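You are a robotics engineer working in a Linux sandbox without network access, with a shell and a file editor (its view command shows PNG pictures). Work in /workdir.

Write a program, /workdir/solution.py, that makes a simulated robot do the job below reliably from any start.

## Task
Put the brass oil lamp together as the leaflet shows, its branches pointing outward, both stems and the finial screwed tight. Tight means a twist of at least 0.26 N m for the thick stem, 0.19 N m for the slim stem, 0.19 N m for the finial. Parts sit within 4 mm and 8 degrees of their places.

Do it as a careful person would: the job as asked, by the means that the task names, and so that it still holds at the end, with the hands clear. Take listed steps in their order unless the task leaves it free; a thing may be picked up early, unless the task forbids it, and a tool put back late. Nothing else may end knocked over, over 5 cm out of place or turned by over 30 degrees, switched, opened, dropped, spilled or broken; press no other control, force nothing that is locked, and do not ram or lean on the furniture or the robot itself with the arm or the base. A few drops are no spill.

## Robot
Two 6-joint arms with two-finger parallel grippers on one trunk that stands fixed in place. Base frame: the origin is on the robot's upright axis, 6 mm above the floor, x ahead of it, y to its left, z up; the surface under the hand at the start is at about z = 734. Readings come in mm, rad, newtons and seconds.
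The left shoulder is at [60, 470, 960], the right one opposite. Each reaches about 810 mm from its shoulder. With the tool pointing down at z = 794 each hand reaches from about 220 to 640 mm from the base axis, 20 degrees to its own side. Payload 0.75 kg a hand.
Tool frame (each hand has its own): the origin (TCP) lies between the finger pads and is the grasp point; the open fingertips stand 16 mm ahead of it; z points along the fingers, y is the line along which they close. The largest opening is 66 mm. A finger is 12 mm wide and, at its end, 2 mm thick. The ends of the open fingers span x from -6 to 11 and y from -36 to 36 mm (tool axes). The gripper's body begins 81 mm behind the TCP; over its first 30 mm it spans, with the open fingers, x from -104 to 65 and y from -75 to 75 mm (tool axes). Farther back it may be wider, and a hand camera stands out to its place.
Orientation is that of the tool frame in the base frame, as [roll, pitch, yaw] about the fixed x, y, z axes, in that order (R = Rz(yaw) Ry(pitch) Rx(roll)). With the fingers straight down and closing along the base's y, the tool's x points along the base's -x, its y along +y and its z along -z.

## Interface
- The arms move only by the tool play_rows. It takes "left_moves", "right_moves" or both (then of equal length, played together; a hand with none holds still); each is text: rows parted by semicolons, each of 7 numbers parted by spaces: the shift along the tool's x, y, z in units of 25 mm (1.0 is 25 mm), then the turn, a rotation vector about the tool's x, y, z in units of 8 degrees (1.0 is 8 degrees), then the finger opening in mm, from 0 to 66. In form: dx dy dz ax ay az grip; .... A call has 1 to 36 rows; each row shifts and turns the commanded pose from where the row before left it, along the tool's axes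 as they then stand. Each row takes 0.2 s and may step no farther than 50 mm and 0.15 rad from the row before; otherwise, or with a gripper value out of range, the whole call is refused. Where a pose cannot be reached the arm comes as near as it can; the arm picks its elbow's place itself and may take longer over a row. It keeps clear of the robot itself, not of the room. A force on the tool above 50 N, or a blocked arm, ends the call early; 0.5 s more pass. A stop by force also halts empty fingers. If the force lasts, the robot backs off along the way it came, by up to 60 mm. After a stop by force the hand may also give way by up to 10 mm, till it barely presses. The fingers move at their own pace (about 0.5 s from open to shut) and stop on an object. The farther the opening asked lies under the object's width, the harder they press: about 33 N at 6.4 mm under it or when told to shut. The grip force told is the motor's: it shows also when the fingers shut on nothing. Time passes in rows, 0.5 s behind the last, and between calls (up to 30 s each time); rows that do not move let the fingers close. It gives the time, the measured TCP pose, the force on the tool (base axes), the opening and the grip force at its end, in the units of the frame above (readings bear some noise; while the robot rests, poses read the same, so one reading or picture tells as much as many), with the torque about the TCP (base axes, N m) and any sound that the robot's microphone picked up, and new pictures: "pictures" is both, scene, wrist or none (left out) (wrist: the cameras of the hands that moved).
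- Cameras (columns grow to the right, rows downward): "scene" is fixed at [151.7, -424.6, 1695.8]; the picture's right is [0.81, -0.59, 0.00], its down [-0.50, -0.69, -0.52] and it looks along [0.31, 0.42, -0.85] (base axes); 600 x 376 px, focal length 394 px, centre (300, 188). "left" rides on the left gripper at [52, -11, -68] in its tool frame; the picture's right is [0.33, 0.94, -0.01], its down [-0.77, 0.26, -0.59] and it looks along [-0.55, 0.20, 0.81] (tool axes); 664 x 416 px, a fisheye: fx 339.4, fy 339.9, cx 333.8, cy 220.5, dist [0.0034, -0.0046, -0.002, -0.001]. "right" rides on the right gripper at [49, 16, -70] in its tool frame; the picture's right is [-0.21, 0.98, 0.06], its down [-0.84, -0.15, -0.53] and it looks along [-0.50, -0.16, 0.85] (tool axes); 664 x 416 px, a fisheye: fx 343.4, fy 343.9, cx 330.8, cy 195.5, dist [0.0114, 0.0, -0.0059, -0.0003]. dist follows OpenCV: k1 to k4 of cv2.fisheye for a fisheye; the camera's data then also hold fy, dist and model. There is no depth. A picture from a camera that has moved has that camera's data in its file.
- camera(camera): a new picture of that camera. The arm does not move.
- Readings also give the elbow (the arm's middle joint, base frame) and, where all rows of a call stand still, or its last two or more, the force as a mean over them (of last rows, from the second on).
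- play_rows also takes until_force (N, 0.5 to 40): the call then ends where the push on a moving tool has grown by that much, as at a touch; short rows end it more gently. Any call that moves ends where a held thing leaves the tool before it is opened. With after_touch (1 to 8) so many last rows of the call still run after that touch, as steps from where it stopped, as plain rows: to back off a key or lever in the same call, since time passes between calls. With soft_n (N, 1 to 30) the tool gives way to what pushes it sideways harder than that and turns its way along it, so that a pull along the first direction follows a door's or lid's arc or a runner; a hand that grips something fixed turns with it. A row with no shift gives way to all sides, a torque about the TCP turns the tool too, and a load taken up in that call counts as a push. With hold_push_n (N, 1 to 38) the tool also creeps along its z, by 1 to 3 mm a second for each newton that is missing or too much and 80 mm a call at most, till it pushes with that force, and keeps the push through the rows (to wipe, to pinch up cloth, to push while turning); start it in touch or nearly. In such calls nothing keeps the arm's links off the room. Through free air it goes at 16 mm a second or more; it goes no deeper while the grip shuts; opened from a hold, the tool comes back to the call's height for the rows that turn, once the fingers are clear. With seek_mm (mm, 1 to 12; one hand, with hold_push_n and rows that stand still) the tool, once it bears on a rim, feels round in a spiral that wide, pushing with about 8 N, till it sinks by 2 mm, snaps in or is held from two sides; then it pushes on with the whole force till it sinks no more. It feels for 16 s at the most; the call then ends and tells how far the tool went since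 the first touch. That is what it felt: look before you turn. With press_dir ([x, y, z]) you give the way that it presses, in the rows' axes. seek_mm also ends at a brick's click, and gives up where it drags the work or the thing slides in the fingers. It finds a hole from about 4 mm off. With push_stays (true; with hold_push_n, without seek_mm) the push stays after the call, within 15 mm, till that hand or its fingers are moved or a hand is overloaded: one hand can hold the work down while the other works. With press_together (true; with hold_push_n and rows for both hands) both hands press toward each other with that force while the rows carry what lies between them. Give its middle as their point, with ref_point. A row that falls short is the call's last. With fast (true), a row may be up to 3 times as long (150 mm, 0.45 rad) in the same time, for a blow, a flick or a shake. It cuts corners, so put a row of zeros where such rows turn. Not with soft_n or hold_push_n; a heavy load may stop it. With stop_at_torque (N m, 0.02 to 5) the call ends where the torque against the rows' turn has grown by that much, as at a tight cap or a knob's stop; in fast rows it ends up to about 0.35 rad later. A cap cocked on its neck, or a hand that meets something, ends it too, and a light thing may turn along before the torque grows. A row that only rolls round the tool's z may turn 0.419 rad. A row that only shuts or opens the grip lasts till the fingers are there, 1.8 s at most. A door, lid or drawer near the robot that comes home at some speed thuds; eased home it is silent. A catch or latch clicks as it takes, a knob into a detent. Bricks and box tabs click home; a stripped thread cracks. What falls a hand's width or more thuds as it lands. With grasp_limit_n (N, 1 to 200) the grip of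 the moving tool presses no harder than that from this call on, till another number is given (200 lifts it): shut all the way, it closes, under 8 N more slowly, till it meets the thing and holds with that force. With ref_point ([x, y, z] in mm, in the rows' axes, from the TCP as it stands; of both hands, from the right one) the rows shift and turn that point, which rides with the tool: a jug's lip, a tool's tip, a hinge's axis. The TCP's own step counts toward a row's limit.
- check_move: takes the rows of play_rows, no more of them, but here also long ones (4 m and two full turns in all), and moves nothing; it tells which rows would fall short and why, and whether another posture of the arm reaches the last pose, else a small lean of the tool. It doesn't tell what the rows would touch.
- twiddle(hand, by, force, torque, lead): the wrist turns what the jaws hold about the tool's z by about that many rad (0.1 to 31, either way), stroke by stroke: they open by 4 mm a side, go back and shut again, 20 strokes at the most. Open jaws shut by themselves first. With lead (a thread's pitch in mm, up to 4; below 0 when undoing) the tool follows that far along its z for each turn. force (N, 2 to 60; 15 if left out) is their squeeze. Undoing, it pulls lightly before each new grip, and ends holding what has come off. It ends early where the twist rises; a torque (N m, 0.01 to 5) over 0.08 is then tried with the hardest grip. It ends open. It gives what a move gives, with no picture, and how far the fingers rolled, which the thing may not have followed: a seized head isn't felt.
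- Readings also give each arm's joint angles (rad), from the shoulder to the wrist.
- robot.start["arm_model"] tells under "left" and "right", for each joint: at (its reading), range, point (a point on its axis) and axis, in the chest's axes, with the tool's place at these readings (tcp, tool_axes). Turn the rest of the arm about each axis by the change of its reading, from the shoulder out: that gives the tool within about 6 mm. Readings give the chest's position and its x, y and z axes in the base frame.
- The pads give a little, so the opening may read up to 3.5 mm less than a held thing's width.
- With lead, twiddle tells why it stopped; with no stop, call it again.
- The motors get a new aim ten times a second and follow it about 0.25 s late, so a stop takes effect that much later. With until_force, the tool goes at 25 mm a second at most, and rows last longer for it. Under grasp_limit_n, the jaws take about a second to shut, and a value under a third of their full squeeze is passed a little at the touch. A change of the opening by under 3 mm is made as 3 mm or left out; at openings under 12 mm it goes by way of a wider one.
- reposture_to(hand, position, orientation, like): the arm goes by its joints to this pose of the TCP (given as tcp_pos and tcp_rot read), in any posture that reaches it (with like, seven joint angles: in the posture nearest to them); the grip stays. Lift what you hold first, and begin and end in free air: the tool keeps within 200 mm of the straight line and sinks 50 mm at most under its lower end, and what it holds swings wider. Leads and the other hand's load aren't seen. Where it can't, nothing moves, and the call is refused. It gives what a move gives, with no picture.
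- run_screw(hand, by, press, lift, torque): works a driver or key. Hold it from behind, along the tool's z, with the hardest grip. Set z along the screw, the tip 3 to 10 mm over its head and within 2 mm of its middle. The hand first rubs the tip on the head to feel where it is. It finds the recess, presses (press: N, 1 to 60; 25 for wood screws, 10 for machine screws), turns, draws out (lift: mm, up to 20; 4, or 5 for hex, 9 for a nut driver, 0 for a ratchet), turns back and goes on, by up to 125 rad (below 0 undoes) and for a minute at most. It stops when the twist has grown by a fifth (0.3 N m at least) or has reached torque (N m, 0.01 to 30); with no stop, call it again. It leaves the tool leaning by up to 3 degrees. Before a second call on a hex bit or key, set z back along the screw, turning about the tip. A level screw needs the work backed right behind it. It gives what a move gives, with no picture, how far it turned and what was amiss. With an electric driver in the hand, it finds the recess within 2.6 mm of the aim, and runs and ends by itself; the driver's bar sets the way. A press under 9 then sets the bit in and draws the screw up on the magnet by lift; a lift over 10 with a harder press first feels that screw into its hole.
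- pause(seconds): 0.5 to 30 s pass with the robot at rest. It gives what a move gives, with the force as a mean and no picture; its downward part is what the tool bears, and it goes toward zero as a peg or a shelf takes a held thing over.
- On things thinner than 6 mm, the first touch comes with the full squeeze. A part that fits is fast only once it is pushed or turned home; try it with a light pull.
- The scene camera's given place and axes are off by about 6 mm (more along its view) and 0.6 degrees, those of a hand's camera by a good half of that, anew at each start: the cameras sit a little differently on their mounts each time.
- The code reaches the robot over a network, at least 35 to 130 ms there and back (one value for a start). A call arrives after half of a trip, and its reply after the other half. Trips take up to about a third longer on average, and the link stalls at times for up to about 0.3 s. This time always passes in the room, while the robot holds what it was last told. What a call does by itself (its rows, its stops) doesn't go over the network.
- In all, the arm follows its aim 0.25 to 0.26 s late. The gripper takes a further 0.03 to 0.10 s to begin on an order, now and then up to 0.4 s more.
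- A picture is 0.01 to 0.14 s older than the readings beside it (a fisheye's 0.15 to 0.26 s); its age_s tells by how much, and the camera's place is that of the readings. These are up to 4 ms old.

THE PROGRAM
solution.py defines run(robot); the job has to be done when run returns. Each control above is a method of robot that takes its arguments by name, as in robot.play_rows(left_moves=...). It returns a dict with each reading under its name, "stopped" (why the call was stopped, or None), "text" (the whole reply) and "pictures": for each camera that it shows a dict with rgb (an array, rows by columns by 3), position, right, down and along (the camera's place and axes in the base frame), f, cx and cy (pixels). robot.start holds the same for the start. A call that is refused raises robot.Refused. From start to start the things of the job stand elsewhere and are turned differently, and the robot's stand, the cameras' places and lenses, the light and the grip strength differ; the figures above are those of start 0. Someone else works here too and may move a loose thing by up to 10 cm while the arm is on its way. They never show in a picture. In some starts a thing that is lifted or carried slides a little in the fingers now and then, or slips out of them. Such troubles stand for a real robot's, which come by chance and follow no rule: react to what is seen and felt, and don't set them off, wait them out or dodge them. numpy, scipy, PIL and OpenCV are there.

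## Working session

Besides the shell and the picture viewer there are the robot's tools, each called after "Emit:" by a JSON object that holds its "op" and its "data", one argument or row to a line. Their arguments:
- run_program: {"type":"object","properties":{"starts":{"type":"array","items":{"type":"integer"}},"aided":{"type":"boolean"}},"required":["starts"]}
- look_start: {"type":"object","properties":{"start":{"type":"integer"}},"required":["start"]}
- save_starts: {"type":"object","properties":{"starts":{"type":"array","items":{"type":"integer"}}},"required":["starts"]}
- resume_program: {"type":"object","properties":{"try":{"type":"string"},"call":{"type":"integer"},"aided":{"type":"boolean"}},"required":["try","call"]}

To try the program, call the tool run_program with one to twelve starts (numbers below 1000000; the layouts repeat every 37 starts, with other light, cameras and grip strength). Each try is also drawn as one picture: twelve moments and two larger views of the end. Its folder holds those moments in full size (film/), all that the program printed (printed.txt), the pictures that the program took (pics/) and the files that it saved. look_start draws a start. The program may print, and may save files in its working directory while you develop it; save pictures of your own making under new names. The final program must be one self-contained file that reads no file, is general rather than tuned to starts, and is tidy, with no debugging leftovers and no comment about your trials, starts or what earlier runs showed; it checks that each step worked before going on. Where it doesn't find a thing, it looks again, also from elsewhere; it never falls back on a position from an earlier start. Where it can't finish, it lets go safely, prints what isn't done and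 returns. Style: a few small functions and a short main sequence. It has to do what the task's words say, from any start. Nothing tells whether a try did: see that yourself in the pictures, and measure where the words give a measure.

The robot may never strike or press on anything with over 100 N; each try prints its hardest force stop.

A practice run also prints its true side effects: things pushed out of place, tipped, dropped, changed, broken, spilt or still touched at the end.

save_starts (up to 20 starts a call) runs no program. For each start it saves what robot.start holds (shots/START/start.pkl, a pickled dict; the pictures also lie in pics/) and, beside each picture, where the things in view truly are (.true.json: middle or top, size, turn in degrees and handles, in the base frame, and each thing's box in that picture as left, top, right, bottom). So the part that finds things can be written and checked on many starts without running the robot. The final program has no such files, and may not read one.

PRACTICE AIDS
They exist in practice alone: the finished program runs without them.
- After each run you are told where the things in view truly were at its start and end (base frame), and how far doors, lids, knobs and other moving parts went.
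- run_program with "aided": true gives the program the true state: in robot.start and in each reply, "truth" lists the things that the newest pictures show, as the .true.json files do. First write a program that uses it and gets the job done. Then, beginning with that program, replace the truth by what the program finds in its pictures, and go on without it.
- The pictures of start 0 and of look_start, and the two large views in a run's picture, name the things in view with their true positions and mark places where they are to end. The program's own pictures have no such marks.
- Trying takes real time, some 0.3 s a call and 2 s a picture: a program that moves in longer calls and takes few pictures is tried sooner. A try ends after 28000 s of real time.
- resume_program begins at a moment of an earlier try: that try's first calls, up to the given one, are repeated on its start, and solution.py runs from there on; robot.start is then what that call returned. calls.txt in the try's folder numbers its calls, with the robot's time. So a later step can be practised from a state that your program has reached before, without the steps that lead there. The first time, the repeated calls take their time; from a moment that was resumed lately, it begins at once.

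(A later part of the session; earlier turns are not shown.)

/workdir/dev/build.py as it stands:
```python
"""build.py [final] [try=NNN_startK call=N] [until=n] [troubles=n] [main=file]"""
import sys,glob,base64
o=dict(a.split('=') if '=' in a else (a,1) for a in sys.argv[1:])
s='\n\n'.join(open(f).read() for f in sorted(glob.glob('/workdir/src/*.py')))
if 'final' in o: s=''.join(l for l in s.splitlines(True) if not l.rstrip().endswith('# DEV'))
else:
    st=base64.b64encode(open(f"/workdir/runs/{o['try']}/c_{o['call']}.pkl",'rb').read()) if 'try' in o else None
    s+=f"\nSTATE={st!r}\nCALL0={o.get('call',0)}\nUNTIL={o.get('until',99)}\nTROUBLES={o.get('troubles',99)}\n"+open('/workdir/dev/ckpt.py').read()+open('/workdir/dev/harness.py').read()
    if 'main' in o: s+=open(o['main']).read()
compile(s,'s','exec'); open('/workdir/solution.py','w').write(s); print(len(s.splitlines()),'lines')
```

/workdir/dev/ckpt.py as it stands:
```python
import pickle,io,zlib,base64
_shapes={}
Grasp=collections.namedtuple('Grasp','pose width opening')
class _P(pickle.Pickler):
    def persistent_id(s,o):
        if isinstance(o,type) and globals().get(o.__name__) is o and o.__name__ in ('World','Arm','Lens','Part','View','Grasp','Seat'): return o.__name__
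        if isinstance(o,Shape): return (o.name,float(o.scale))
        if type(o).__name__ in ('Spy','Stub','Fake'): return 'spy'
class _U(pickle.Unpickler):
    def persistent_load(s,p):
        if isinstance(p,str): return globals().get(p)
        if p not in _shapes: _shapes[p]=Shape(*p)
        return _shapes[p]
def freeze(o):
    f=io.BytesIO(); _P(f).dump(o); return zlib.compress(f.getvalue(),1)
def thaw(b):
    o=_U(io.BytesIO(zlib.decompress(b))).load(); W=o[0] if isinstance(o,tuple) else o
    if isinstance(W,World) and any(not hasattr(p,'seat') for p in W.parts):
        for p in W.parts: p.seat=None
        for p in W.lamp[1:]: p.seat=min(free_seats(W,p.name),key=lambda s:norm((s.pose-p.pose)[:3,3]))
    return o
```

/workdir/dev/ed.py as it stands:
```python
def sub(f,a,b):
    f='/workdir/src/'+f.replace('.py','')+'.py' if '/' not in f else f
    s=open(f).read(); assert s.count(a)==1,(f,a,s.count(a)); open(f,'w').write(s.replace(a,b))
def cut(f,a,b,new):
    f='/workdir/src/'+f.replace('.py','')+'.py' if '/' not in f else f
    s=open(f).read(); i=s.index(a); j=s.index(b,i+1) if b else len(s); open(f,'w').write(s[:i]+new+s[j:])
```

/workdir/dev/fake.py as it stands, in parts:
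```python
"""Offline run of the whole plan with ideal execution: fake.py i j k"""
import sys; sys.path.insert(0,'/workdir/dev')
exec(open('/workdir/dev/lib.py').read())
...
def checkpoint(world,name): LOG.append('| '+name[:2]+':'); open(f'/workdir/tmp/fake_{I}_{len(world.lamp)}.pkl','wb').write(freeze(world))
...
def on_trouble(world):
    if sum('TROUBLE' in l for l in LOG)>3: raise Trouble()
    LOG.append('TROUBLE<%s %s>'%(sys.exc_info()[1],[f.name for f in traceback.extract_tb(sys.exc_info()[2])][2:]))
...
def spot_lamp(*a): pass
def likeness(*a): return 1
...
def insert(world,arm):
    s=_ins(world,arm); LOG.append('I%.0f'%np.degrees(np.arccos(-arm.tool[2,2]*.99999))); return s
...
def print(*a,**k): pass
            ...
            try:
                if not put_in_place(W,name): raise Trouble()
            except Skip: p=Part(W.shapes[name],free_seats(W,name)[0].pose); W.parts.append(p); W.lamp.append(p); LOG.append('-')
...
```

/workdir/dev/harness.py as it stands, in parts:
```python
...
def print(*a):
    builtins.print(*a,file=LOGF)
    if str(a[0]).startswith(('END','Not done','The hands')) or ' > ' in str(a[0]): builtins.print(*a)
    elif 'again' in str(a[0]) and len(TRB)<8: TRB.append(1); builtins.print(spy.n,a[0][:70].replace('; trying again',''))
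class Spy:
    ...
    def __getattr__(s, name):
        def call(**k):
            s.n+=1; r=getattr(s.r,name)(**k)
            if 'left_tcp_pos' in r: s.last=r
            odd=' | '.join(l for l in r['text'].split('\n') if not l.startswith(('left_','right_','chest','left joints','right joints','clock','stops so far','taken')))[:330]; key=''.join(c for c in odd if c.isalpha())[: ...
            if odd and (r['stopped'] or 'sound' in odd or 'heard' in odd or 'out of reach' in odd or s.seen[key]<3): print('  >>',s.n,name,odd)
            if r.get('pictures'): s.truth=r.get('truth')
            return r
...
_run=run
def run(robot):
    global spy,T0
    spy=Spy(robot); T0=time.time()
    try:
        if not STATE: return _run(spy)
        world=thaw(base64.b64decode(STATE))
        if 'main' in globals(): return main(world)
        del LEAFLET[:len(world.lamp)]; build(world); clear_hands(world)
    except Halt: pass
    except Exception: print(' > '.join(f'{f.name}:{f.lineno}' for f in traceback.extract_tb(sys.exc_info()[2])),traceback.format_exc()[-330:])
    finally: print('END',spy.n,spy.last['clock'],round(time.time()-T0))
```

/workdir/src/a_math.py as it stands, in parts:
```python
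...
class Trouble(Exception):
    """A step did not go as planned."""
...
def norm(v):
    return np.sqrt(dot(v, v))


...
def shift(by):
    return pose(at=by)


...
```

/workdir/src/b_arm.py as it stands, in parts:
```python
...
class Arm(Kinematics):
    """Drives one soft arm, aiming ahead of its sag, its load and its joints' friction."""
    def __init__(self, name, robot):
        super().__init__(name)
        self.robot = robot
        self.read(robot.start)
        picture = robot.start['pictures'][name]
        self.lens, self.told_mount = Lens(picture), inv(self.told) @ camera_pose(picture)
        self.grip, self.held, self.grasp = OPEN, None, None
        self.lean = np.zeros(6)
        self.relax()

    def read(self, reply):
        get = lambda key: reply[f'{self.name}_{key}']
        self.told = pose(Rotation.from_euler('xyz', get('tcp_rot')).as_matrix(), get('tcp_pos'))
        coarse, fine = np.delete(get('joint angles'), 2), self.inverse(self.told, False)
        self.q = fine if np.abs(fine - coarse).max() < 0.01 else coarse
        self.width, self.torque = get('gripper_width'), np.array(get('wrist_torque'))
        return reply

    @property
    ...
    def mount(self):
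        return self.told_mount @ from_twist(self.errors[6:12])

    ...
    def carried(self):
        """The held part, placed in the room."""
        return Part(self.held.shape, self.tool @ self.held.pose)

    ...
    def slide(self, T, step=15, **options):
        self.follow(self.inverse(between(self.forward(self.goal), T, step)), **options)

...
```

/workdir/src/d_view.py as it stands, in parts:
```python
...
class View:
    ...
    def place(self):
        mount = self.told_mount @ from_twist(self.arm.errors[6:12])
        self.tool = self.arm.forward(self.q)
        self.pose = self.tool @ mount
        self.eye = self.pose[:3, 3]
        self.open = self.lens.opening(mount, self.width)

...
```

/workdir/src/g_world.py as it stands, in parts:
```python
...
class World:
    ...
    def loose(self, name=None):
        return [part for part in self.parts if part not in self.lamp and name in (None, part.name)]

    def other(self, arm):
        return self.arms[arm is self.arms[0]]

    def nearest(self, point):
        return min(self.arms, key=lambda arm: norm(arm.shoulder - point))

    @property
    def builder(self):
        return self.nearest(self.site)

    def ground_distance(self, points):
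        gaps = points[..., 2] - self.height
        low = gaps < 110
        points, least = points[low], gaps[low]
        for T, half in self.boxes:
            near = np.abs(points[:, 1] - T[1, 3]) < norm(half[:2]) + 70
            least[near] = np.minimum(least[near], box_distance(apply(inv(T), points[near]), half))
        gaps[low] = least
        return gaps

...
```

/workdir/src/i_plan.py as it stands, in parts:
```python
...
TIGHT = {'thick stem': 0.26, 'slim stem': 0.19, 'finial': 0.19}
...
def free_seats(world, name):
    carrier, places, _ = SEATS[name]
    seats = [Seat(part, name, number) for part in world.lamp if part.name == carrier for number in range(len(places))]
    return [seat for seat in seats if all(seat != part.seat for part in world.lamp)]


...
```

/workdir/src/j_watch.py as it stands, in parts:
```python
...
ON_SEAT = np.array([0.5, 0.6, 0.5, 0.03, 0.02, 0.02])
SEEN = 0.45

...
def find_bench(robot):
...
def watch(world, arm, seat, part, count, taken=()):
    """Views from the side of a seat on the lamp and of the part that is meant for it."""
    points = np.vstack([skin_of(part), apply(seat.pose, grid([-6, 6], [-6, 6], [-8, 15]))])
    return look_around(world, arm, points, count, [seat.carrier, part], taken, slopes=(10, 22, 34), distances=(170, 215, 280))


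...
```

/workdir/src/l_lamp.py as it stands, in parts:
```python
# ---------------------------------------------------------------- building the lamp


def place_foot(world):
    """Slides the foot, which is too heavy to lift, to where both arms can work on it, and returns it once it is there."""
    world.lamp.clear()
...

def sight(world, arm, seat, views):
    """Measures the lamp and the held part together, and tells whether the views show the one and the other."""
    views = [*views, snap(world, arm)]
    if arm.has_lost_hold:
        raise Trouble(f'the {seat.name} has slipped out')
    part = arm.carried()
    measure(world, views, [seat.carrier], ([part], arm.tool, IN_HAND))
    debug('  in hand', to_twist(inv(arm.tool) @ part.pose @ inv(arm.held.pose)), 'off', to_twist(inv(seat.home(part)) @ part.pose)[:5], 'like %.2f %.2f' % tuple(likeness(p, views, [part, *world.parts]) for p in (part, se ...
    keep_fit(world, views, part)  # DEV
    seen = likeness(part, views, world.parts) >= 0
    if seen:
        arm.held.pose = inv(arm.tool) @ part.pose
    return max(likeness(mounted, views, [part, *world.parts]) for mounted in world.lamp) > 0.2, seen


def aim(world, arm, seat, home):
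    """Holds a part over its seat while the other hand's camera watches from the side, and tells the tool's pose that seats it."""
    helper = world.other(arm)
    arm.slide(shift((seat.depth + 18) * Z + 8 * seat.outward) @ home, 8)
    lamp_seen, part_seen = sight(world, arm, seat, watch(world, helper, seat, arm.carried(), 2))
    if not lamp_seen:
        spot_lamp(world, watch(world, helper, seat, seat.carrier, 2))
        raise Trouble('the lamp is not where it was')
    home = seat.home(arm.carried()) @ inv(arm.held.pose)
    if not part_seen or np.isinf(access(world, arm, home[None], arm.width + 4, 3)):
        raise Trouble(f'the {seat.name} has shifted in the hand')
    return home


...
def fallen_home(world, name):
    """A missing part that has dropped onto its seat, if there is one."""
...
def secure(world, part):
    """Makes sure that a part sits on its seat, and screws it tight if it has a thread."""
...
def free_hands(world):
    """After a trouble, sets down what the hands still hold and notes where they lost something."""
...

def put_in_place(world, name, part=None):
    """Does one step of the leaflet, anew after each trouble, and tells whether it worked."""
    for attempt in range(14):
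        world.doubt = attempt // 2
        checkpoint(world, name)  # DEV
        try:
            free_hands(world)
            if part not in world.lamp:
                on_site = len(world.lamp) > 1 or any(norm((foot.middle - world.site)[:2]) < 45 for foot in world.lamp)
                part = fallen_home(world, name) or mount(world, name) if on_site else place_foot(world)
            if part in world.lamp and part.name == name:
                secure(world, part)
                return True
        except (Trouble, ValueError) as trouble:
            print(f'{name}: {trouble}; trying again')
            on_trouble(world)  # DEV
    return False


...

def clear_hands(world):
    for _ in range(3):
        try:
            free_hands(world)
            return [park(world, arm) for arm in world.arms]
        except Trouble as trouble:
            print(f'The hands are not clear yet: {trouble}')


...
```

```bash
cd /workdir; mkdir -p backup && cp -r src backup/src_042 && cat > tmp/e.py <<'E'
import sys; sys.path.insert(0,'/workdir/dev')
from ed import *
sub('l_lamp','''def sight(world, arm, seat, views):''','''def beneath(world, seat):
    """The part of the lamp on which the one for this seat comes to rest."""
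    before = LEAFLET[LEAFLET.index(seat.name) - 1]
    return next(part for part in world.lamp if part.name == before) if seat.name in TIGHT else seat.carrier


def lamp_scores(world, views, held):
    return {part: likeness(part, views, [held, *world.parts]) for part in world.lamp}


def sight(world, arm, seat, views):''')
sub('l_lamp','''    return max(likeness(mounted, views, [part, *world.parts]) for mounted in world.lamp) > 0.2, seen
''','''    scores = lamp_scores(world, views, part)
    return max(scores.values()) > 0.2 and scores[beneath(world, seat)] > GONE, seen


def find_seat(world, arm, seat):
    """Looks for the lamp anew. A part that lay loosely under the seat and has left it has to be put on again."""
    views, below = watch(world, world.other(arm), seat, seat.carrier, 2), beneath(world, seat)
    spot_lamp(world, views)
    scores = lamp_scores(world, views, arm.carried())
    if seat.name in (*TIGHT, 'cup') and scores[below] < GONE and max(scores.values()) > SEEN:
        world.lamp.remove(below)
''')
sub('l_lamp','''    helper = world.other(arm)
    arm.slide(shift((seat.depth + 18) * Z + 8 * seat.outward) @ home, 8)
    lamp_seen, part_seen = sight(world, arm, seat, watch(world, helper, seat, arm.carried(), 2))
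    if not lamp_seen:
        spot_lamp(world, watch(world, helper, seat, seat.carrier, 2))
        raise Trouble('the lamp is not where it was')
''','''    arm.slide(shift((seat.depth + 18) * Z + 8 * seat.outward) @ home, 8)
    seat_seen, part_seen = sight(world, arm, seat, watch(world, world.other(arm), seat, arm.carried(), 2))
    if not seat_seen:
        find_seat(world, arm, seat)
        raise Trouble(f'the seat for the {seat.name} is not where it was')
''')
cut('l_lamp','def put_in_place','def clear_hands','''def lacking(world):
    """The parts that the lamp still lacks, in the leaflet's order."""
    return list((collections.Counter(LEAFLET) - collections.Counter(part.name for part in world.lamp)).elements())


def add_next(world):
    """Works toward the leaflet's next step, and returns its part once that is in place."""
    if len(world.lamp) < 2 and all(norm((foot.middle - world.site)[:2]) > 45 for foot in world.lamp):
        return place_foot(world)
    name = lacking(world)[0]
    return fallen_home(world, name) or mount(world, name)


def put_in_place(world, part=None):
    """Secures a part of the lamp, or else adds the next one, anew after each trouble, and tells whether it worked."""
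    for attempt in range(14):
        world.doubt = attempt // 2
        checkpoint(world, part.name if part else lacking(world)[0])  # DEV
        try:
            free_hands(world)
            part = part if part in world.lamp else add_next(world)
            if part:
                secure(world, part)
                return True
        except (Trouble, ValueError) as trouble:
            print(f'{trouble}; trying again')
            on_trouble(world)  # DEV
    return False


def build(world):
    """Follows the leaflet, then looks at the cups again till nothing is heard to fall meanwhile, and returns what is not done."""
    for _ in range(len(LEAFLET) + 8):
        steps, thuds = lacking(world), world.thuds
        if steps:
            if not put_in_place(world):
                return steps
        elif not all(put_in_place(world, part) for part in list(world.lamp) if part.name == 'cup'):
            break
        elif world.thuds == thuds and not lacking(world):
            return []
    return lacking(world) or ['the last check of the cups']


''')
cut('l_lamp','def run(robot)',None,'''def run(robot):
    world = find_bench(robot)
    undone = build(world) if world else LEAFLET
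    if world:
        clear_hands(world)
    print('Not done: ' + ', '.join(undone) if undone else 'The lamp is put together.')
''')
sub('l_lamp','''# ---------------------------------------------------------------- building the lamp

''','''# ---------------------------------------------------------------- building the lamp

LEAFLET = ['foot', 'drip dish', 'thick stem', 'hub', 'slim stem', *['branch'] * 4, *['cup'] * 4, 'spouted dish', 'finial']

''')
sub('j_watch','SEEN = 0.45','SEEN, GONE = 0.45, -0.3')
sub('b_arm','''        self.robot = robot
        self.read''','''        self.robot, self.thuds = robot, 0
        self.read''')
sub('b_arm','''np.array(get('wrist_torque'))
''','''np.array(get('wrist_torque'))
        self.thuds += 'thud' in reply['text']
''')
sub('g_world','''    def ground_distance(self, points):''','''    @property
    def thuds(self):
        return sum(arm.thuds for arm in self.arms)

    def ground_distance(self, points):''')
E
python3 tmp/e.py && python3 - <<'E'
import re
p='/workdir/dev/harness.py'; s=open(p).read()
s=s.replace("del LEAFLET[:len(world.lamp)]; build(world); clear_hands(world)","print('END',build(world)); clear_hands(world)").replace("'The hands')","'The hands','The lamp')")
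s=s.replace("'heard' in odd","'heard' in odd or 'leant' in odd")
open(p,'w').write(s)
p='/workdir/dev/ckpt.py'; s=open(p).read()
s=s.replace("_shapes={}\n","_shapes={}; Arm.thuds=0\n"); open(p,'w').write(s)
p='/workdir/dev/fake.py'; s=open(p).read()
s=s.replace("if not put_in_place(W,name)","if not put_in_place(W)"); open(p,'w').write(s)
E
python3 dev/build.py; cat dev/fake.sh; cd dev; time python3 fake.py 3 | cut -c1-600
```

```text
2226 lines
export OMP_NUM_THREADS=1 OPENBLAS_NUM_THREADS=1
cd /workdir; python3 dev/fake.py 0 1 2 3 4 5 6 7 8 18 19 20 21 25 26 27 28 29 > tmp/o1 2>&1 & python3 dev/fake.py 9 10 11 12 13 14 15 16 17 22 23 24 30 31 32 33 34 36 > tmp/o2 2>&1; wait; cat tmp/o1 tmp/o2 | awk '{n=gsub(/TROUBLE/,""); s=gsub(/ S[0-9]/,""); h=gsub(/ H[0-9]/,""); print $1,"T"n,"S"s,"H"h,substr($0,length($0)-40)}'
3 d=[502, 616] | fo: l0 | fo: | dr: l11 I11 | th: l40@30 I50 l0@32 | hu: l0 I0 | sl: l40@51 I50 l0@53 | br: r24@17 I17 | br: r3@71 H18/110 l50@18 I2 | br: r8@73 H18/110 l51@18 I2 | br: r10@0!-1 H8/110 l72@18 I2 | cu: r0 I2 | cu: r23 I22 | cu: r40 I40 | cu: r8 I70 | sp: l0 I0 | fi: l31@11!1 I70 l0@14 n=886 sim=1401 cpu=31s
real	0m31.507s
user	0m33.538s
sys	0m0.132s
```

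```bash
cd /workdir; cat src/c_shapes.py src/d_view.py
```

```text
# ---------------------------------------------------------------- the parts' shapes

CELL = 0.25


def sample(image, columns, rows):
    """Bilinear values of an image at pixel places of any array shape."""
    shape, count = np.shape(columns), np.size(columns)
    maps = np.zeros((2, (count // 512 + 1) * 512), np.float32)
    maps[0, :count], maps[1, :count] = np.ravel(columns), np.ravel(rows)
    values = cv2.remap(image, *maps.reshape(2, -1, 512), cv2.INTER_LINEAR, borderMode=cv2.BORDER_REPLICATE)
    return values.reshape(-1, *image.shape[2:])[:count].reshape(shape + image.shape[2:])


def outline_distance(corners):
    """The signed distance to a plane polygon, as a function of two coordinates."""
    corners = np.array(corners, float)
    low, high = corners.min(0) - 12, corners.max(0) + 12
    u, v = np.meshgrid(*(np.arange(a, b + CELL, CELL) for a, b in zip(low, high)))
    table, inside = np.full(u.shape, np.inf), np.zeros(u.shape, bool)
    for (a, b), (c, d) in zip(corners, np.roll(corners, 1, 0) - corners):
        t = np.clip(((u - a) * c + (v - b) * d) / (c * c + d * d + 1e-9), 0, 1)
        table = np.minimum(table, np.hypot(u - a - t * c, v - b - t * d))
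        inside ^= ((v > b + 1e-4) != (v > b + d + 1e-4)) & ((u - a) < (v - b) * c / (d + 1e-12))
    table = np.where(inside, -table, table).astype(np.float32)

    def distance(u, v):
        cu, cv = np.clip(u, float(low[0]), float(high[0])), np.clip(v, float(low[1]), float(high[1]))
        beyond = np.sqrt((u - cu) ** 2 + (v - cv) ** 2)
        return sample(table, (cu - float(low[0])) / CELL, (cv - float(low[1])) / CELL) + 0.9 * beyond
    return distance


def lathe(*profile):
    """A solid turned about z, from its (height, radius) profile."""
    flat = outline_distance([(r, z) for z, r in profile] + [(-r, z) for z, r in profile[::-1]])
    return lambda x, y, z: flat(np.sqrt(x * x + y * y), z)


def slab(outline, across, half):
    """The signed distance to a plate with the given distance to its outline."""
    face = np.abs(across) - half
    outside = np.sqrt(np.maximum(outline, 0) ** 2 + np.maximum(face, 0) ** 2)
    return outside + np.minimum(np.maximum(outline, face), 0)


PIN_REACH = 71.7
BRANCH_LINE = np.array([(3, 5.5), (9.6, 13.3), (18.6, 16.5), (27.9, 12.4), (35, 3), (41.7, -5.8),
                        (51, -10.9), (60.6, -9.9), (68.5, -3.1), (71.6, 7)])
BRANCH_NORMALS = unit(np.gradient(BRANCH_LINE, axis=0))[:, ::-1] * [-1, 1]


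def branch_solid():
    arm = outline_distance(np.vstack([BRANCH_LINE + 4.4 * BRANCH_NORMALS, (BRANCH_LINE - 4.4 * BRANCH_NORMALS)[::-1]]))
    half = [(6.1, 8.9), (6.1, -0.4), (4, -0.4), (4, -20.6), (3, -22.1)]
    tenon = outline_distance(half + [(-x, z) for x, z in half[::-1]])
    pin = lathe((7.3, 7.7), (9.8, 7.7), (9.8, 2.8), (17.7, 2.8), (19.2, 1.5))
    return lambda x, y, z: np.minimum(slab(np.minimum(arm(x, z), tenon(x, z)), y, 3.5), pin(x - PIN_REACH, y, z))


def hub_solid():
    middle = lathe((0, 13), (23, 13))

    def solid(x, y, z):
        along, across = np.maximum(np.abs(x), np.abs(y)), np.minimum(np.abs(x), np.abs(y))
        return np.minimum(middle(x, y, z), slab(slab(along - 28.2, across, 7.6), z - 11.5, 11.5))
    return solid


def spouted_solid():
    bowl = lathe((0, 26.7), (11.9, 39.7), (14.7, 39.8), (14.7, 37), (4, 26), (4, 13), (17.7, 13))

    def solid(x, y, z):
        radius, spout = np.hypot(x, y), 5.7 * np.exp(3.3 * (np.cos(5 * np.arctan2(y, x)) - 1))
        return bowl(radius - spout * np.clip((radius - 31) / (8.7 + spout), 0, 1), 0, z)
    return solid


ROUND = 24
BRASS_WEIGHT = 8.3e-5
# Each part's solid at nominal size, its count, its order of symmetry about z and the tilts at which it usually rests.
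SOLIDS = {
    'foot': (lathe((0, 64.7), (5, 64.7), (5.5, 60), (8, 59.3), (24, 21), (30, 15), (31, 20), (34, 20), (34, 3.6),
                   (59, 3.6), (61, 2)), 1, ROUND, [0]),
    'drip dish': (lathe((0, 38), (12.5, 55), (15, 55.4), (15, 52), (3, 38), (3, 13), (18, 13)), 1, ROUND, [0]),
    'spouted dish': (spouted_solid(), 1, 5, [0]),
    'thick stem': (lathe((0, 13.2), (4.5, 13.2), (14, 9.8), (21, 17.3), (37, 17.3), (46, 7.2), (50.5, 7.7), (54.5, 14.5),
                         (57.5, 14.5), (57.5, 3.6), (85, 3.6), (87.5, 2.2)), 1, ROUND, [0, 90]),
    'hub': (hub_solid(), 1, 4, [0]),
    'cup': (lathe((0, 10.3), (8, 7.5), (11, 7.5), (20.3, 21), (27.5, 21), (28.5, 22.8), (30, 22.8)), 4, ROUND, [0, 62]),
    'slim stem': (lathe((0, 12.4), (3.5, 12.2), (12.5, 8), (23.5, 7), (26, 8.8), (29, 6.8), (37.5, 7), (42, 12.4),
                        (57.3, 12.4), (62, 6.2), (66, 7), (71, 12.5), (72.5, 12.5), (72.5, 3.6), (95, 3.6), (97.3, 2.2)),
                  1, ROUND, [0, 90]),
    'finial': (lathe((0, 12.4), (17, 12.4), (20, 6), (28.3, 9.2), (35.7, 4.8), (39.7, 5.6), (43.3, 3), (54, 1.5)),
               1, ROUND, [0, 100]),
    'branch': (branch_solid(), 4, 1, [0, 90]),
}


class Shape:
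    """A kind of part at its true size, with sample points in it and on it."""

    def __init__(self, name, scale):
        self.name, self.scale = name, scale
        self.solid, self.count, self.symmetry, self.tilts = SOLIDS[name]
        points = scale * grid(np.arange(-68, 84, 2.0), np.arange(-68, 69, 2.0), np.arange(-23, 100, 2.0))
        points = np.random.default_rng(0).permutation(points[self.distance(points) < 1])
        depth = self.distance(points)
        self.body, self.skin = points[depth < -1], points[depth > -1.1]
        self.normals = self.gradient(self.skin)
        self.skin = self.skin - self.distance(self.skin)[:, None] * self.normals
        self.middle = (self.skin.min(0) + self.skin.max(0)) / 2
        self.middle[:2] *= self.symmetry == 1
        self.radius = norm(self.skin - self.middle).max()
        self.balls = np.c_[spread_out(self.skin[:600], 36), np.ones(36)]
        self.weight = BRASS_WEIGHT * np.clip(0.5 - depth / 2, 0, 1).sum() * (2 * scale) ** 3

    def distance(self, points):
        return self.scale * self.solid(*np.moveaxis((points / self.scale).astype(np.float32), -1, 0))

    def gradient(self, points):
        around = self.distance(points[..., None, :] + 0.4 * np.vstack([np.eye(3), -np.eye(3)]))
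        return unit(around[..., :3] - around[..., 3:])

    def graze(self, eyes, rays):
        """How near each ray comes to the solid (below 0: how deep), and where."""
        at = dot(self.middle - eyes, rays)
        for steps in np.arange(-self.radius, self.radius + 3, 3), np.arange(-2, 2.1, 0.4):
            gaps = self.distance(eyes[:, None] + (at[:, None] + steps)[..., None] * rays[:, None])
            at = at + steps[gaps.argmin(1)]
        return gaps.min(1), eyes + at[:, None] * rays

    def overhang(self, eyes, rays, outward, reach):
        """How far each ray lies beyond the stretch of the silhouette that faces its way, and where."""
        gaps, where = self.graze(eyes + reach * outward, rays)
        normals = self.gradient(where)
        facing = dot(normals, outward)
        return np.where(facing > 0.7, gaps - reach * facing, 99), where - gaps[:, None] * normals


class Part:
    def __init__(self, shape, T, seat=None):
        self.shape, self.name, self.pose, self.seat = shape, shape.name, T, seat

    @property
    def middle(self):
        return apply(self.pose, self.shape.middle)

    def distance(self, points):
        return self.shape.distance(apply(inv(self.pose), points))

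    def passing(self, eyes, rays):
        """How near each ray comes to the part."""
        eyes, rays = np.broadcast_arrays(eyes, rays)
        gaps = norm(np.cross(self.middle - eyes, rays)) - self.shape.radius
        near = gaps < 6
        if near.any():
            gaps[near] = self.shape.graze(apply(inv(self.pose), eyes[near]), rays[near] @ self.pose[:3, :3])[0]
        return gaps
    def __repr__(self): return f'<{self.name} {self.middle.round(1)} tilt {np.degrees(np.arccos(np.clip(self.pose[2, 2], -1, 1))):.1f}>'  # DEV


# The hand as balls (x, y, z, radius) in the tool frame; a finger's y counts from its pad.
FINGER = np.array([(x, inner + r, z, r) for z, inner, r, xs in (
    (15, 0, 1, (-2, 2.5, 7)), (12, 0, 1.8, (-3, 2.5, 8)), (8, 0, 2.7, (-3, 2.5, 8)), (3, 0, 3.8, (-3.5, 2.5, 8.5)),
    (-4, 0, 5.3, (-4.5, 2.5, 9)), (-12, 0.5, 7, (-5.5, 9.5)), (-22, 1, 9, (-7, 11)), (-34, 2, 11, (-10, 13)),
    (-46, 2, 13, (-13, 15)), (-63, 5, 13, (-9, 9))) for x in xs])
FINGER_SECTIONS = (((-3, 8), (0, 2), 16), ((-25, 27), (2, 27), -44), ((-25, 27), (3, 27), -56), ((-19, 19), (6, 27), -75))
PALM = np.array([(0, y, -88, 21) for y in range(-60, 61, 20)] + [
    (-12, 0, -112, 30), (-84, 0, -116, 30), (-52, 0, -122, 20), (0, 0, -155, 42), (0, 0, -200, 42)])
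PALM_BOXES = grid([-20, 20], [-76, 76], [-73, -98]), grid([-110, 68], [-30, 30], [-70, -220])


def finger_balls(width):
    one = FINGER + np.multiply.outer(width, [[0, 0.5, 0, 0]])
    return np.concatenate([one, one * [1, -1, 1, 1]], -2)


def finger_pieces(width):
    """The fingers as tapered boxes: (piece, end, corner, xyz)."""
    rings = np.array([[[(x, side * (width / 2 + y), z) for x in xs for y in ys] for xs, ys, z in FINGER_SECTIONS] for side in (-1, 1)])
    return np.stack([rings[:, :-1], rings[:, 1:]], 2).reshape(-1, 2, 4, 3)


def ball_distance(points, balls):
    """The distance from points to the nearest of some balls, where that is small."""
    gaps = np.full(points.shape[:-1], 200.0)
    near = ((points > balls[:, :3].min(0) - 130) & (points < balls[:, :3].max(0) + 130)).all(-1)
    gaps[near] = np.concatenate([(cdist(chunk, balls[:, :3]) - balls[:, 3]).min(1) for chunk in chunks(points[near], 1000)])
    return gaps


def move_balls(T, balls):
    centres = apply(T, balls[..., :3])
    return np.concatenate([centres, np.broadcast_to(balls[..., 3:], centres.shape[:-1] + (1,))], -1)
# ---------------------------------------------------------------- pictures

ROUGH_HEIGHT = 740
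GAMMA = 2.2
WALL_YELLOW, WIDE = 0.42, 45


def camera_pose(picture):
    return frame(picture['position'], picture['along'], picture['down'])


class Lens:
    """A hand camera's fisheye, and the colours that it gives to the table and the boards."""

    def __init__(self, picture):
        self.focal = np.array([picture['f'], picture['fy']])
        self.centre = np.array([picture['cx'], picture['cy']]) - 0.5
        self.distortion = np.r_[picture['dist'][::-1], 1]
        self.size = np.array(picture['rgb'].shape[1::-1])
        self.table_red = self.wood_red = self.dull = self.white = None

    def project(self, points):
        off = np.hypot(points[..., 0], points[..., 1]) + 1e-9
        angle = np.minimum(np.arctan2(off, points[..., 2]), 1.5)
        bent = angle * np.polyval(self.distortion, angle ** 2)
        return points[..., :2] * (bent / off)[..., None] * self.focal + self.centre

    def rays(self, pixels):
        flat = (pixels - self.centre) / self.focal
        angle = bent = norm(flat)[..., None]
        for _ in range(4):
            angle = bent / np.polyval(self.distortion, angle ** 2)
        return np.concatenate([unit(flat) * np.sin(angle), np.cos(angle)], -1)

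    @functools.lru_cache(2)
    def all_rays(self):
        return self.rays(np.indices(self.size).T).astype(np.float32)

    def opening(self, mount, width):
        """The mask of what the camera sees past its own fingers."""
        mask = np.zeros(self.size[::-1], np.uint8)
        cv2.circle(mask, tuple(self.centre.astype(int).tolist()), int(self.focal[0] * 1.0), 1, -1)
        for ends in finger_pieces(width):
            rings = self.project(apply(inv(mount), np.linspace(*ends, 7))).astype(np.int32)
            for k in range(6):
                cv2.fillConvexPoly(mask, cv2.convexHull(rings[k:k + 2].reshape(-1, 2)), 0)
        return cv2.erode(mask, np.ones((11, 11), np.uint8), borderValue=0)

    def learn_colours(self, views):
        seen = []
        for view in views:
            pixels = view.project(grid(np.arange(340, 680, 6), np.arange(-540, 540, 6), [ROUGH_HEIGHT]))
            seen.append(at(view.hues(), pixels)[at(view.open, pixels) > 0])
        seen = np.vstack(seen)
        seen = seen[seen[:, 1] < 0.5]
        wooden = seen[:, 0] > np.percentile(seen[:, 0], [10, 90]).mean()
        table, wood = np.median(seen[~wooden], 0), np.median(seen[wooden], 0)
        self.table_red, self.wood_red = np.interp([0.28, 0.55], [0, 1], [table[0], wood[0]])
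        self.dull = max(table[1], wood[1])
        self.white = np.percentile([view.rgb[..., 1].max() for view in views], 60)


def at(image, pixels):
    return sample(image, pixels[..., 0], pixels[..., 1])


def wide_areas(mask):
    """The patches of a mask that are somewhere wider than any gleam on a part."""
    mask = cv2.morphologyEx(cv2.medianBlur(mask.astype(np.uint8), 5), cv2.MORPH_OPEN, np.ones((5, 5), np.uint8))
    labels = cv2.connectedComponents(mask)[1]
    return np.isin(labels, np.unique(labels[cv2.erode(mask, np.ones((WIDE, WIDE), np.uint8), borderValue=0) > 0]))


class View:
    """A hand camera's picture with the arm's state when it was taken."""

    def __init__(self, arm, picture):
        self.arm, self.lens, self.q, self.width = arm, arm.lens, arm.q, arm.width
        self.told_mount = inv(arm.told) @ camera_pose(picture)
        self.rgb = (cv2.GaussianBlur(picture['rgb'] ** np.float32(GAMMA), (0, 0), 0.7) ** (1 / GAMMA)).round().astype(np.uint8)
        self.place()

    def place(self):
        mount = self.told_mount @ from_twist(self.arm.errors[6:12])
        self.tool = self.arm.forward(self.q)
        self.pose = self.tool @ mount
        self.eye = self.pose[:3, 3]
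        self.open = self.lens.opening(mount, self.width)

    def project(self, points):
        return self.lens.project(apply(inv(self.pose), points))

    def share(self, part):
        """How much of a part is in sight."""
        return at(self.open, self.project(apply(part.pose, part.shape.skin[:40]))).mean()

    def cover(self, mask, corners):
        if (apply(inv(self.pose), corners)[:, 2] > 10).all():
            cv2.fillConvexPoly(mask, cv2.convexHull(self.project(corners).round().astype(np.int32)), 0)

    def far_off(self):
        """The mask of the pixels that look past the middle of the table, where pale yellow walls may show."""
        rays = self.lens.all_rays() @ self.pose[:3, :3].T.astype(np.float32)
        reach = float(self.eye[2] - ROUGH_HEIGHT) / np.maximum(-rays[..., 2], 0.01)
        return (np.abs(self.eye[0] + reach * rays[..., 0] - 330) > 400) | (np.abs(self.eye[1] + reach * rays[..., 1]) > 650)

    def hues(self):
        r, g, b = cv2.split(self.rgb.astype(np.float32))
        return np.dstack([(r - g) / (r + g + 8), (g - b) / (g + 4)])

    def classify(self, unscreened=1):
        """Marks pixels as brass (1), something else (-1) or hidden (0), and traces the brass and the table."""
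        r, g, b = cv2.split(self.rgb.astype(np.float32))
        red, yellow = cv2.split(self.hues())
        limit = np.minimum(8 + (self.lens.dull + 0.1) * g, np.where(red > 0.02, 48, 255))
        glare = (g > 0.91 * max(0.9 * self.lens.white, g.max())) & (red > self.lens.table_red / 2)
        wall = wide_areas(self.far_off() & ((g - b > limit - 10) | glare) & (g > 100) & (yellow < WALL_YELLOW))
        glare &= ~wall
        brass = cv2.medianBlur(((g - b > limit) & ~wall | glare).astype(np.uint8), 3)
        plain = (g > 110) | (g > 18) & (yellow < self.lens.dull + 0.12)
        table = cv2.medianBlur(((red < self.lens.table_red) & plain).astype(np.uint8), 5) * (1 - brass)
        self.marks = (self.open * np.where(brass, 1, -1.0 * plain * unscreened)).astype(np.float32)
        self.table, self.wood = self.open * table, self.open * (red > self.lens.wood_red) * (1 - brass)
        self.brass = brass
        self.brass_rim = self.outline(brass, np.where(glare, 100, g - b - self.lens.dull * g), self.marks < 0)
        self.table_rim = self.outline(table, g ** GAMMA - 0.55 * r ** GAMMA, self.wood)
        return self

    def outline(self, mask, feature, outside):
        """Rays (camera frame) to where a feature drops at a mask's rim, and the outward directions there."""
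        rims = [c[:, 0] for c in cv2.findContours(mask, cv2.RETR_LIST, cv2.CHAIN_APPROX_NONE)[0] if len(c) > 24]
        pixels = np.vstack(rims + [np.zeros((0, 2))])
        down, right = np.gradient(cv2.GaussianBlur(mask.astype(np.float32), (0, 0), 2))
        normals = -unit(np.stack([at(right, pixels), at(down, pixels)], 1))
        steps = np.arange(-3, 3.6, 0.5)
        profile = at(feature.astype(np.float32), pixels[:, None] + steps[:, None] * normals[:, None])
        drop = profile[:, :-2] - profile[:, 2:]
        drop = np.maximum(drop - 0.5 * drop.max(1, keepdims=True), 0)
        pixels = pixels + (drop @ steps[1:-1] / (drop.sum(1) + 1e-9))[:, None] * normals
        sure = (at(self.open, pixels - 2 * normals) > 0) & (at(outside.astype(np.uint8), pixels + 3 * normals) > 0)
        rays = self.lens.rays(pixels[sure])
        return rays, unit(self.lens.rays((pixels + normals)[sure]) - rays)
```

```bash
cd /workdir; grep '^==' runs/042_start54/log.txt | tr '\n' ';'; cat > tmp/m_gone.py <<'E'
def phantom(world,name):
    p=world.loose(name)[0]; p.seat=free_seats(world,name)[0]; p.pose=p.seat.pose; world.lamp.append(p); print('phantom',name)
def main(world):
    phantom(world,'branch')
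    while lacking(world)[0]!='spouted dish':
        if not put_in_place(world): return
    phantom(world,'spouted dish')
    print('END',build(world)); clear_hands(world)
E
n=$(grep '^== .* branch' runs/042_start54/log.txt | tail -1 | awk '{print $2}'); echo; echo $n; python3 dev/build.py try=042_start54 call=$n main=tmp/m_gone.py
```

```text
== 90 foot t=153 real=150;== 116 foot t=210 real=200;== 122 drip dish t=222 real=211;== 177 thick stem t=312 real=308;== 329 hub t=565 real=586;== 380 slim stem t=649 real=676;== 537 branch t=916 real=1004;== 596 branch t=1002 real=1110;== 681 branch t=1149 real=1283;== 768 branch t=1302 real=1471;== 851 cup t=1460 real=1677;== 907 cup t=1551 real=1781;== 963 cup t=1643 real=1884;== 1020 cup t=1735 real=1981;== 1076 spouted dish t=1829 real=2086;== 1136 finial t=1922 real=2194;== 1354 cup t=2298 real=2934;== 1360 cup t=2314 real=2949;== 1366 cup t=2330 real=2964;== 1372 cup t=2341 real=2975;
768
2234 lines
```

Emit:
{"op": "resume_program", "data": {
  "try": "042_start54",
  "call": 768,
  "aided": true
}}

```text
start 54: the program ran to its end; ended at 3279 s after 1055 calls; force stops 0; side effects: none; picture: runs/045_start54/film.png
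truly, at the start (base frame, mm): lamp foot middle [562.0, -14.0, 770.0], turned -135.0 degrees; drip dish middle [606.0, 449.0, 761.0], turned -107.0 degrees; lamp hub middle [497.0, 391.0, 763.0], turned -161.0 degrees; spouted oil dish middle [574.0, 245.0, 761.0], turned -67.0 degrees; lamp branch middle [301.0, -348.0, 757.0], turned 34.0 degrees; oil cup middle [379.0, -422.0, 755.0], turned -124.0 degrees; lamp branch middle [316.0, -226.0, 769.0], turned -74.0 degrees; oil cup middle [442.0, -199.0, 767.0], turned -88.0 degrees; lamp branch middle [525.0, -411.0, 756.0], turned -31.0 degrees; oil cup middle [447.0, -430.0, 755.0], turned -56.0 degrees; lamp branch middle [591.0, -355.0, 755.0], turned 129.0 degrees; oil cup middle [416.0, -282.0, 767.0], turned -110.0 degrees; thick stem middle [508.0, 493.0, 769.0], turned 161.0 degrees; slim stem middle [433.0, 439.0, 765.0], turned 124.0 degrees; finial middle [403.0, 295.0, 765.0], turned -3.0 degrees; stem board middle [532.0, 343.0, 751.0], turned -105.0 degrees
truly, at the end (base frame, mm): lamp foot middle [387.0, 75.0, 770.0], turned -137.0 degrees; drip dish middle [387.0, 75.0, 783.0], turned -180.0 degrees; lamp hub middle [386.0, 75.0, 856.0], turned 173.0 degrees; spouted oil dish middle [386.0, 73.0, 945.0], turned 4.0 degrees; lamp branch middle [442.0, 69.0, 866.0], turned -7.0 degrees; oil cup middle [478.0, 65.0, 891.0], turned -143.0 degrees; lamp branch middle [380.0, 19.0, 866.0], turned -97.0 degrees; oil cup middle [295.0, 86.0, 891.0], turned -105.0 degrees; lamp branch middle [330.0, 82.0, 866.0], turned 173.0 degrees; oil cup middle [397.0, 167.0, 891.0], turned -62.0 degrees; lamp branch middle [393.0, 131.0, 866.0], turned 83.0 degrees; oil cup middle [375.0, -16.0, 891.0],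 turned 148.0 degrees; thick stem middle [387.0, 75.0, 834.0], turned -151.0 degrees; slim stem middle [387.0, 75.0, 915.0], turned -150.0 degrees; finial middle [387.0, 75.0, 980.0], turned -123.0 degrees; stem board middle [532.0, 343.0, 751.0], turned -105.0 degrees
920 the seat for the cup is not where it was
945 the branch is not where it was
1281 the seat for the finial is not where it was
1303 the spouted dish is not where it was
1565 stopped in row 3 (left hand): the held thing left the tool; the comman
END []
END 1823 3279.0 2492
```

```bash
cd /workdir; grep -E '^==|again|phantom|>>|seize|set down|gone' runs/045_start54/log.txt | cut -c1-110 | sed -n '8,60p'; python3 dev/build.py
```

```text
the seat for the cup is not where it was; trying again
== 920 branch t=1570 real=294
932   set down [-0.46  1.66 -0.59]
the branch is not where it was; trying again
== 945 branch t=1615 real=336
1036   seize right <branch [ 302.2 -344.3  757.8] tilt 84.2> width 10.1 10.8 tool z [ 0.12 -0.04 -0.99] at [42
1058   seize left <branch [565.3  11.5 855.9] tilt 63.9> width 7.4 7.2 tool z [ 0.38 -0.81 -0.44] at [16.  0. 
== 1101 cup t=1940 real=752
1120   seize right <cup [ 381.3 -418.2  754.5] tilt 0.0> width 41.4 42.1 tool z [-0.16  0.75 -0.64] at [ 1. -4
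== 1156 cup t=2019 real=857
1174   seize right <cup [509.6 -26.1 753.4] tilt 0.0> width 41.0 42.1 tool z [ 0.24  0.24 -0.94] at [-0. -0. 3
1185   set down [-1.92  0.27 -2.01]
== 1188 cup t=2083 real=932
1207   seize right <cup [506.8 -60.8 754.2] tilt 0.0> width 41.4 42.1 tool z [ 0.85  0.18 -0.5 ] at [-8. -5. 3
phantom spouted dish
== 1244 finial t=2175 real=1044
1263   seize left <finial [398.8 297.5 764.6] tilt 89.4> width 24.2 24.3 tool z [-0.07  0.17 -0.98] at [-12.  
the seat for the finial is not where it was; trying again
== 1281 spouted dish t=2248 real=1138
1291   set down [2.21 0.85 7.48]
the spouted dish is not where it was; trying again
== 1303 spouted dish t=2291 real=1196
1506   seize left <spouted dish [573.2 248.3 761.7] tilt 0.0> width 25.0 25.5 tool z [ 0. -0. -1.] at [ 1. -2.
== 1545 finial t=2784 real=1702
1563   seize left <finial [541.8 307.4 762.8] tilt 99.3> width 24.3 24.3 tool z [ 0.52 -0.46 -0.72] at [-8. -2
  >> 1565 play_rows stopped in row 3 (left hand): the held thing left the tool; the commanded pose is now the 
stopped in row 3 (left hand): the held thing left the tool; the commanded pose is now the measured one; trying
== 1565 finial t=2817 real=1734
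1605   seize left <finial [564.4 292.7 763.6] tilt 99.5> width 24.2 24.3 tool z [ 0.76  0.02 -0.65] at [-7.  0
1656   seize left <finial [384.2  76.3 979.7] tilt 0.3> width 24.3 24.3 tool z [ 0.  0. -1.] at [ 0.  0. 22.]
== 1798 cup t=3216 real=2442
== 1804 cup t=3231 real=2453
== 1810 cup t=3242 real=2463
== 1816 cup t=3260 real=2477
2226 lines
```

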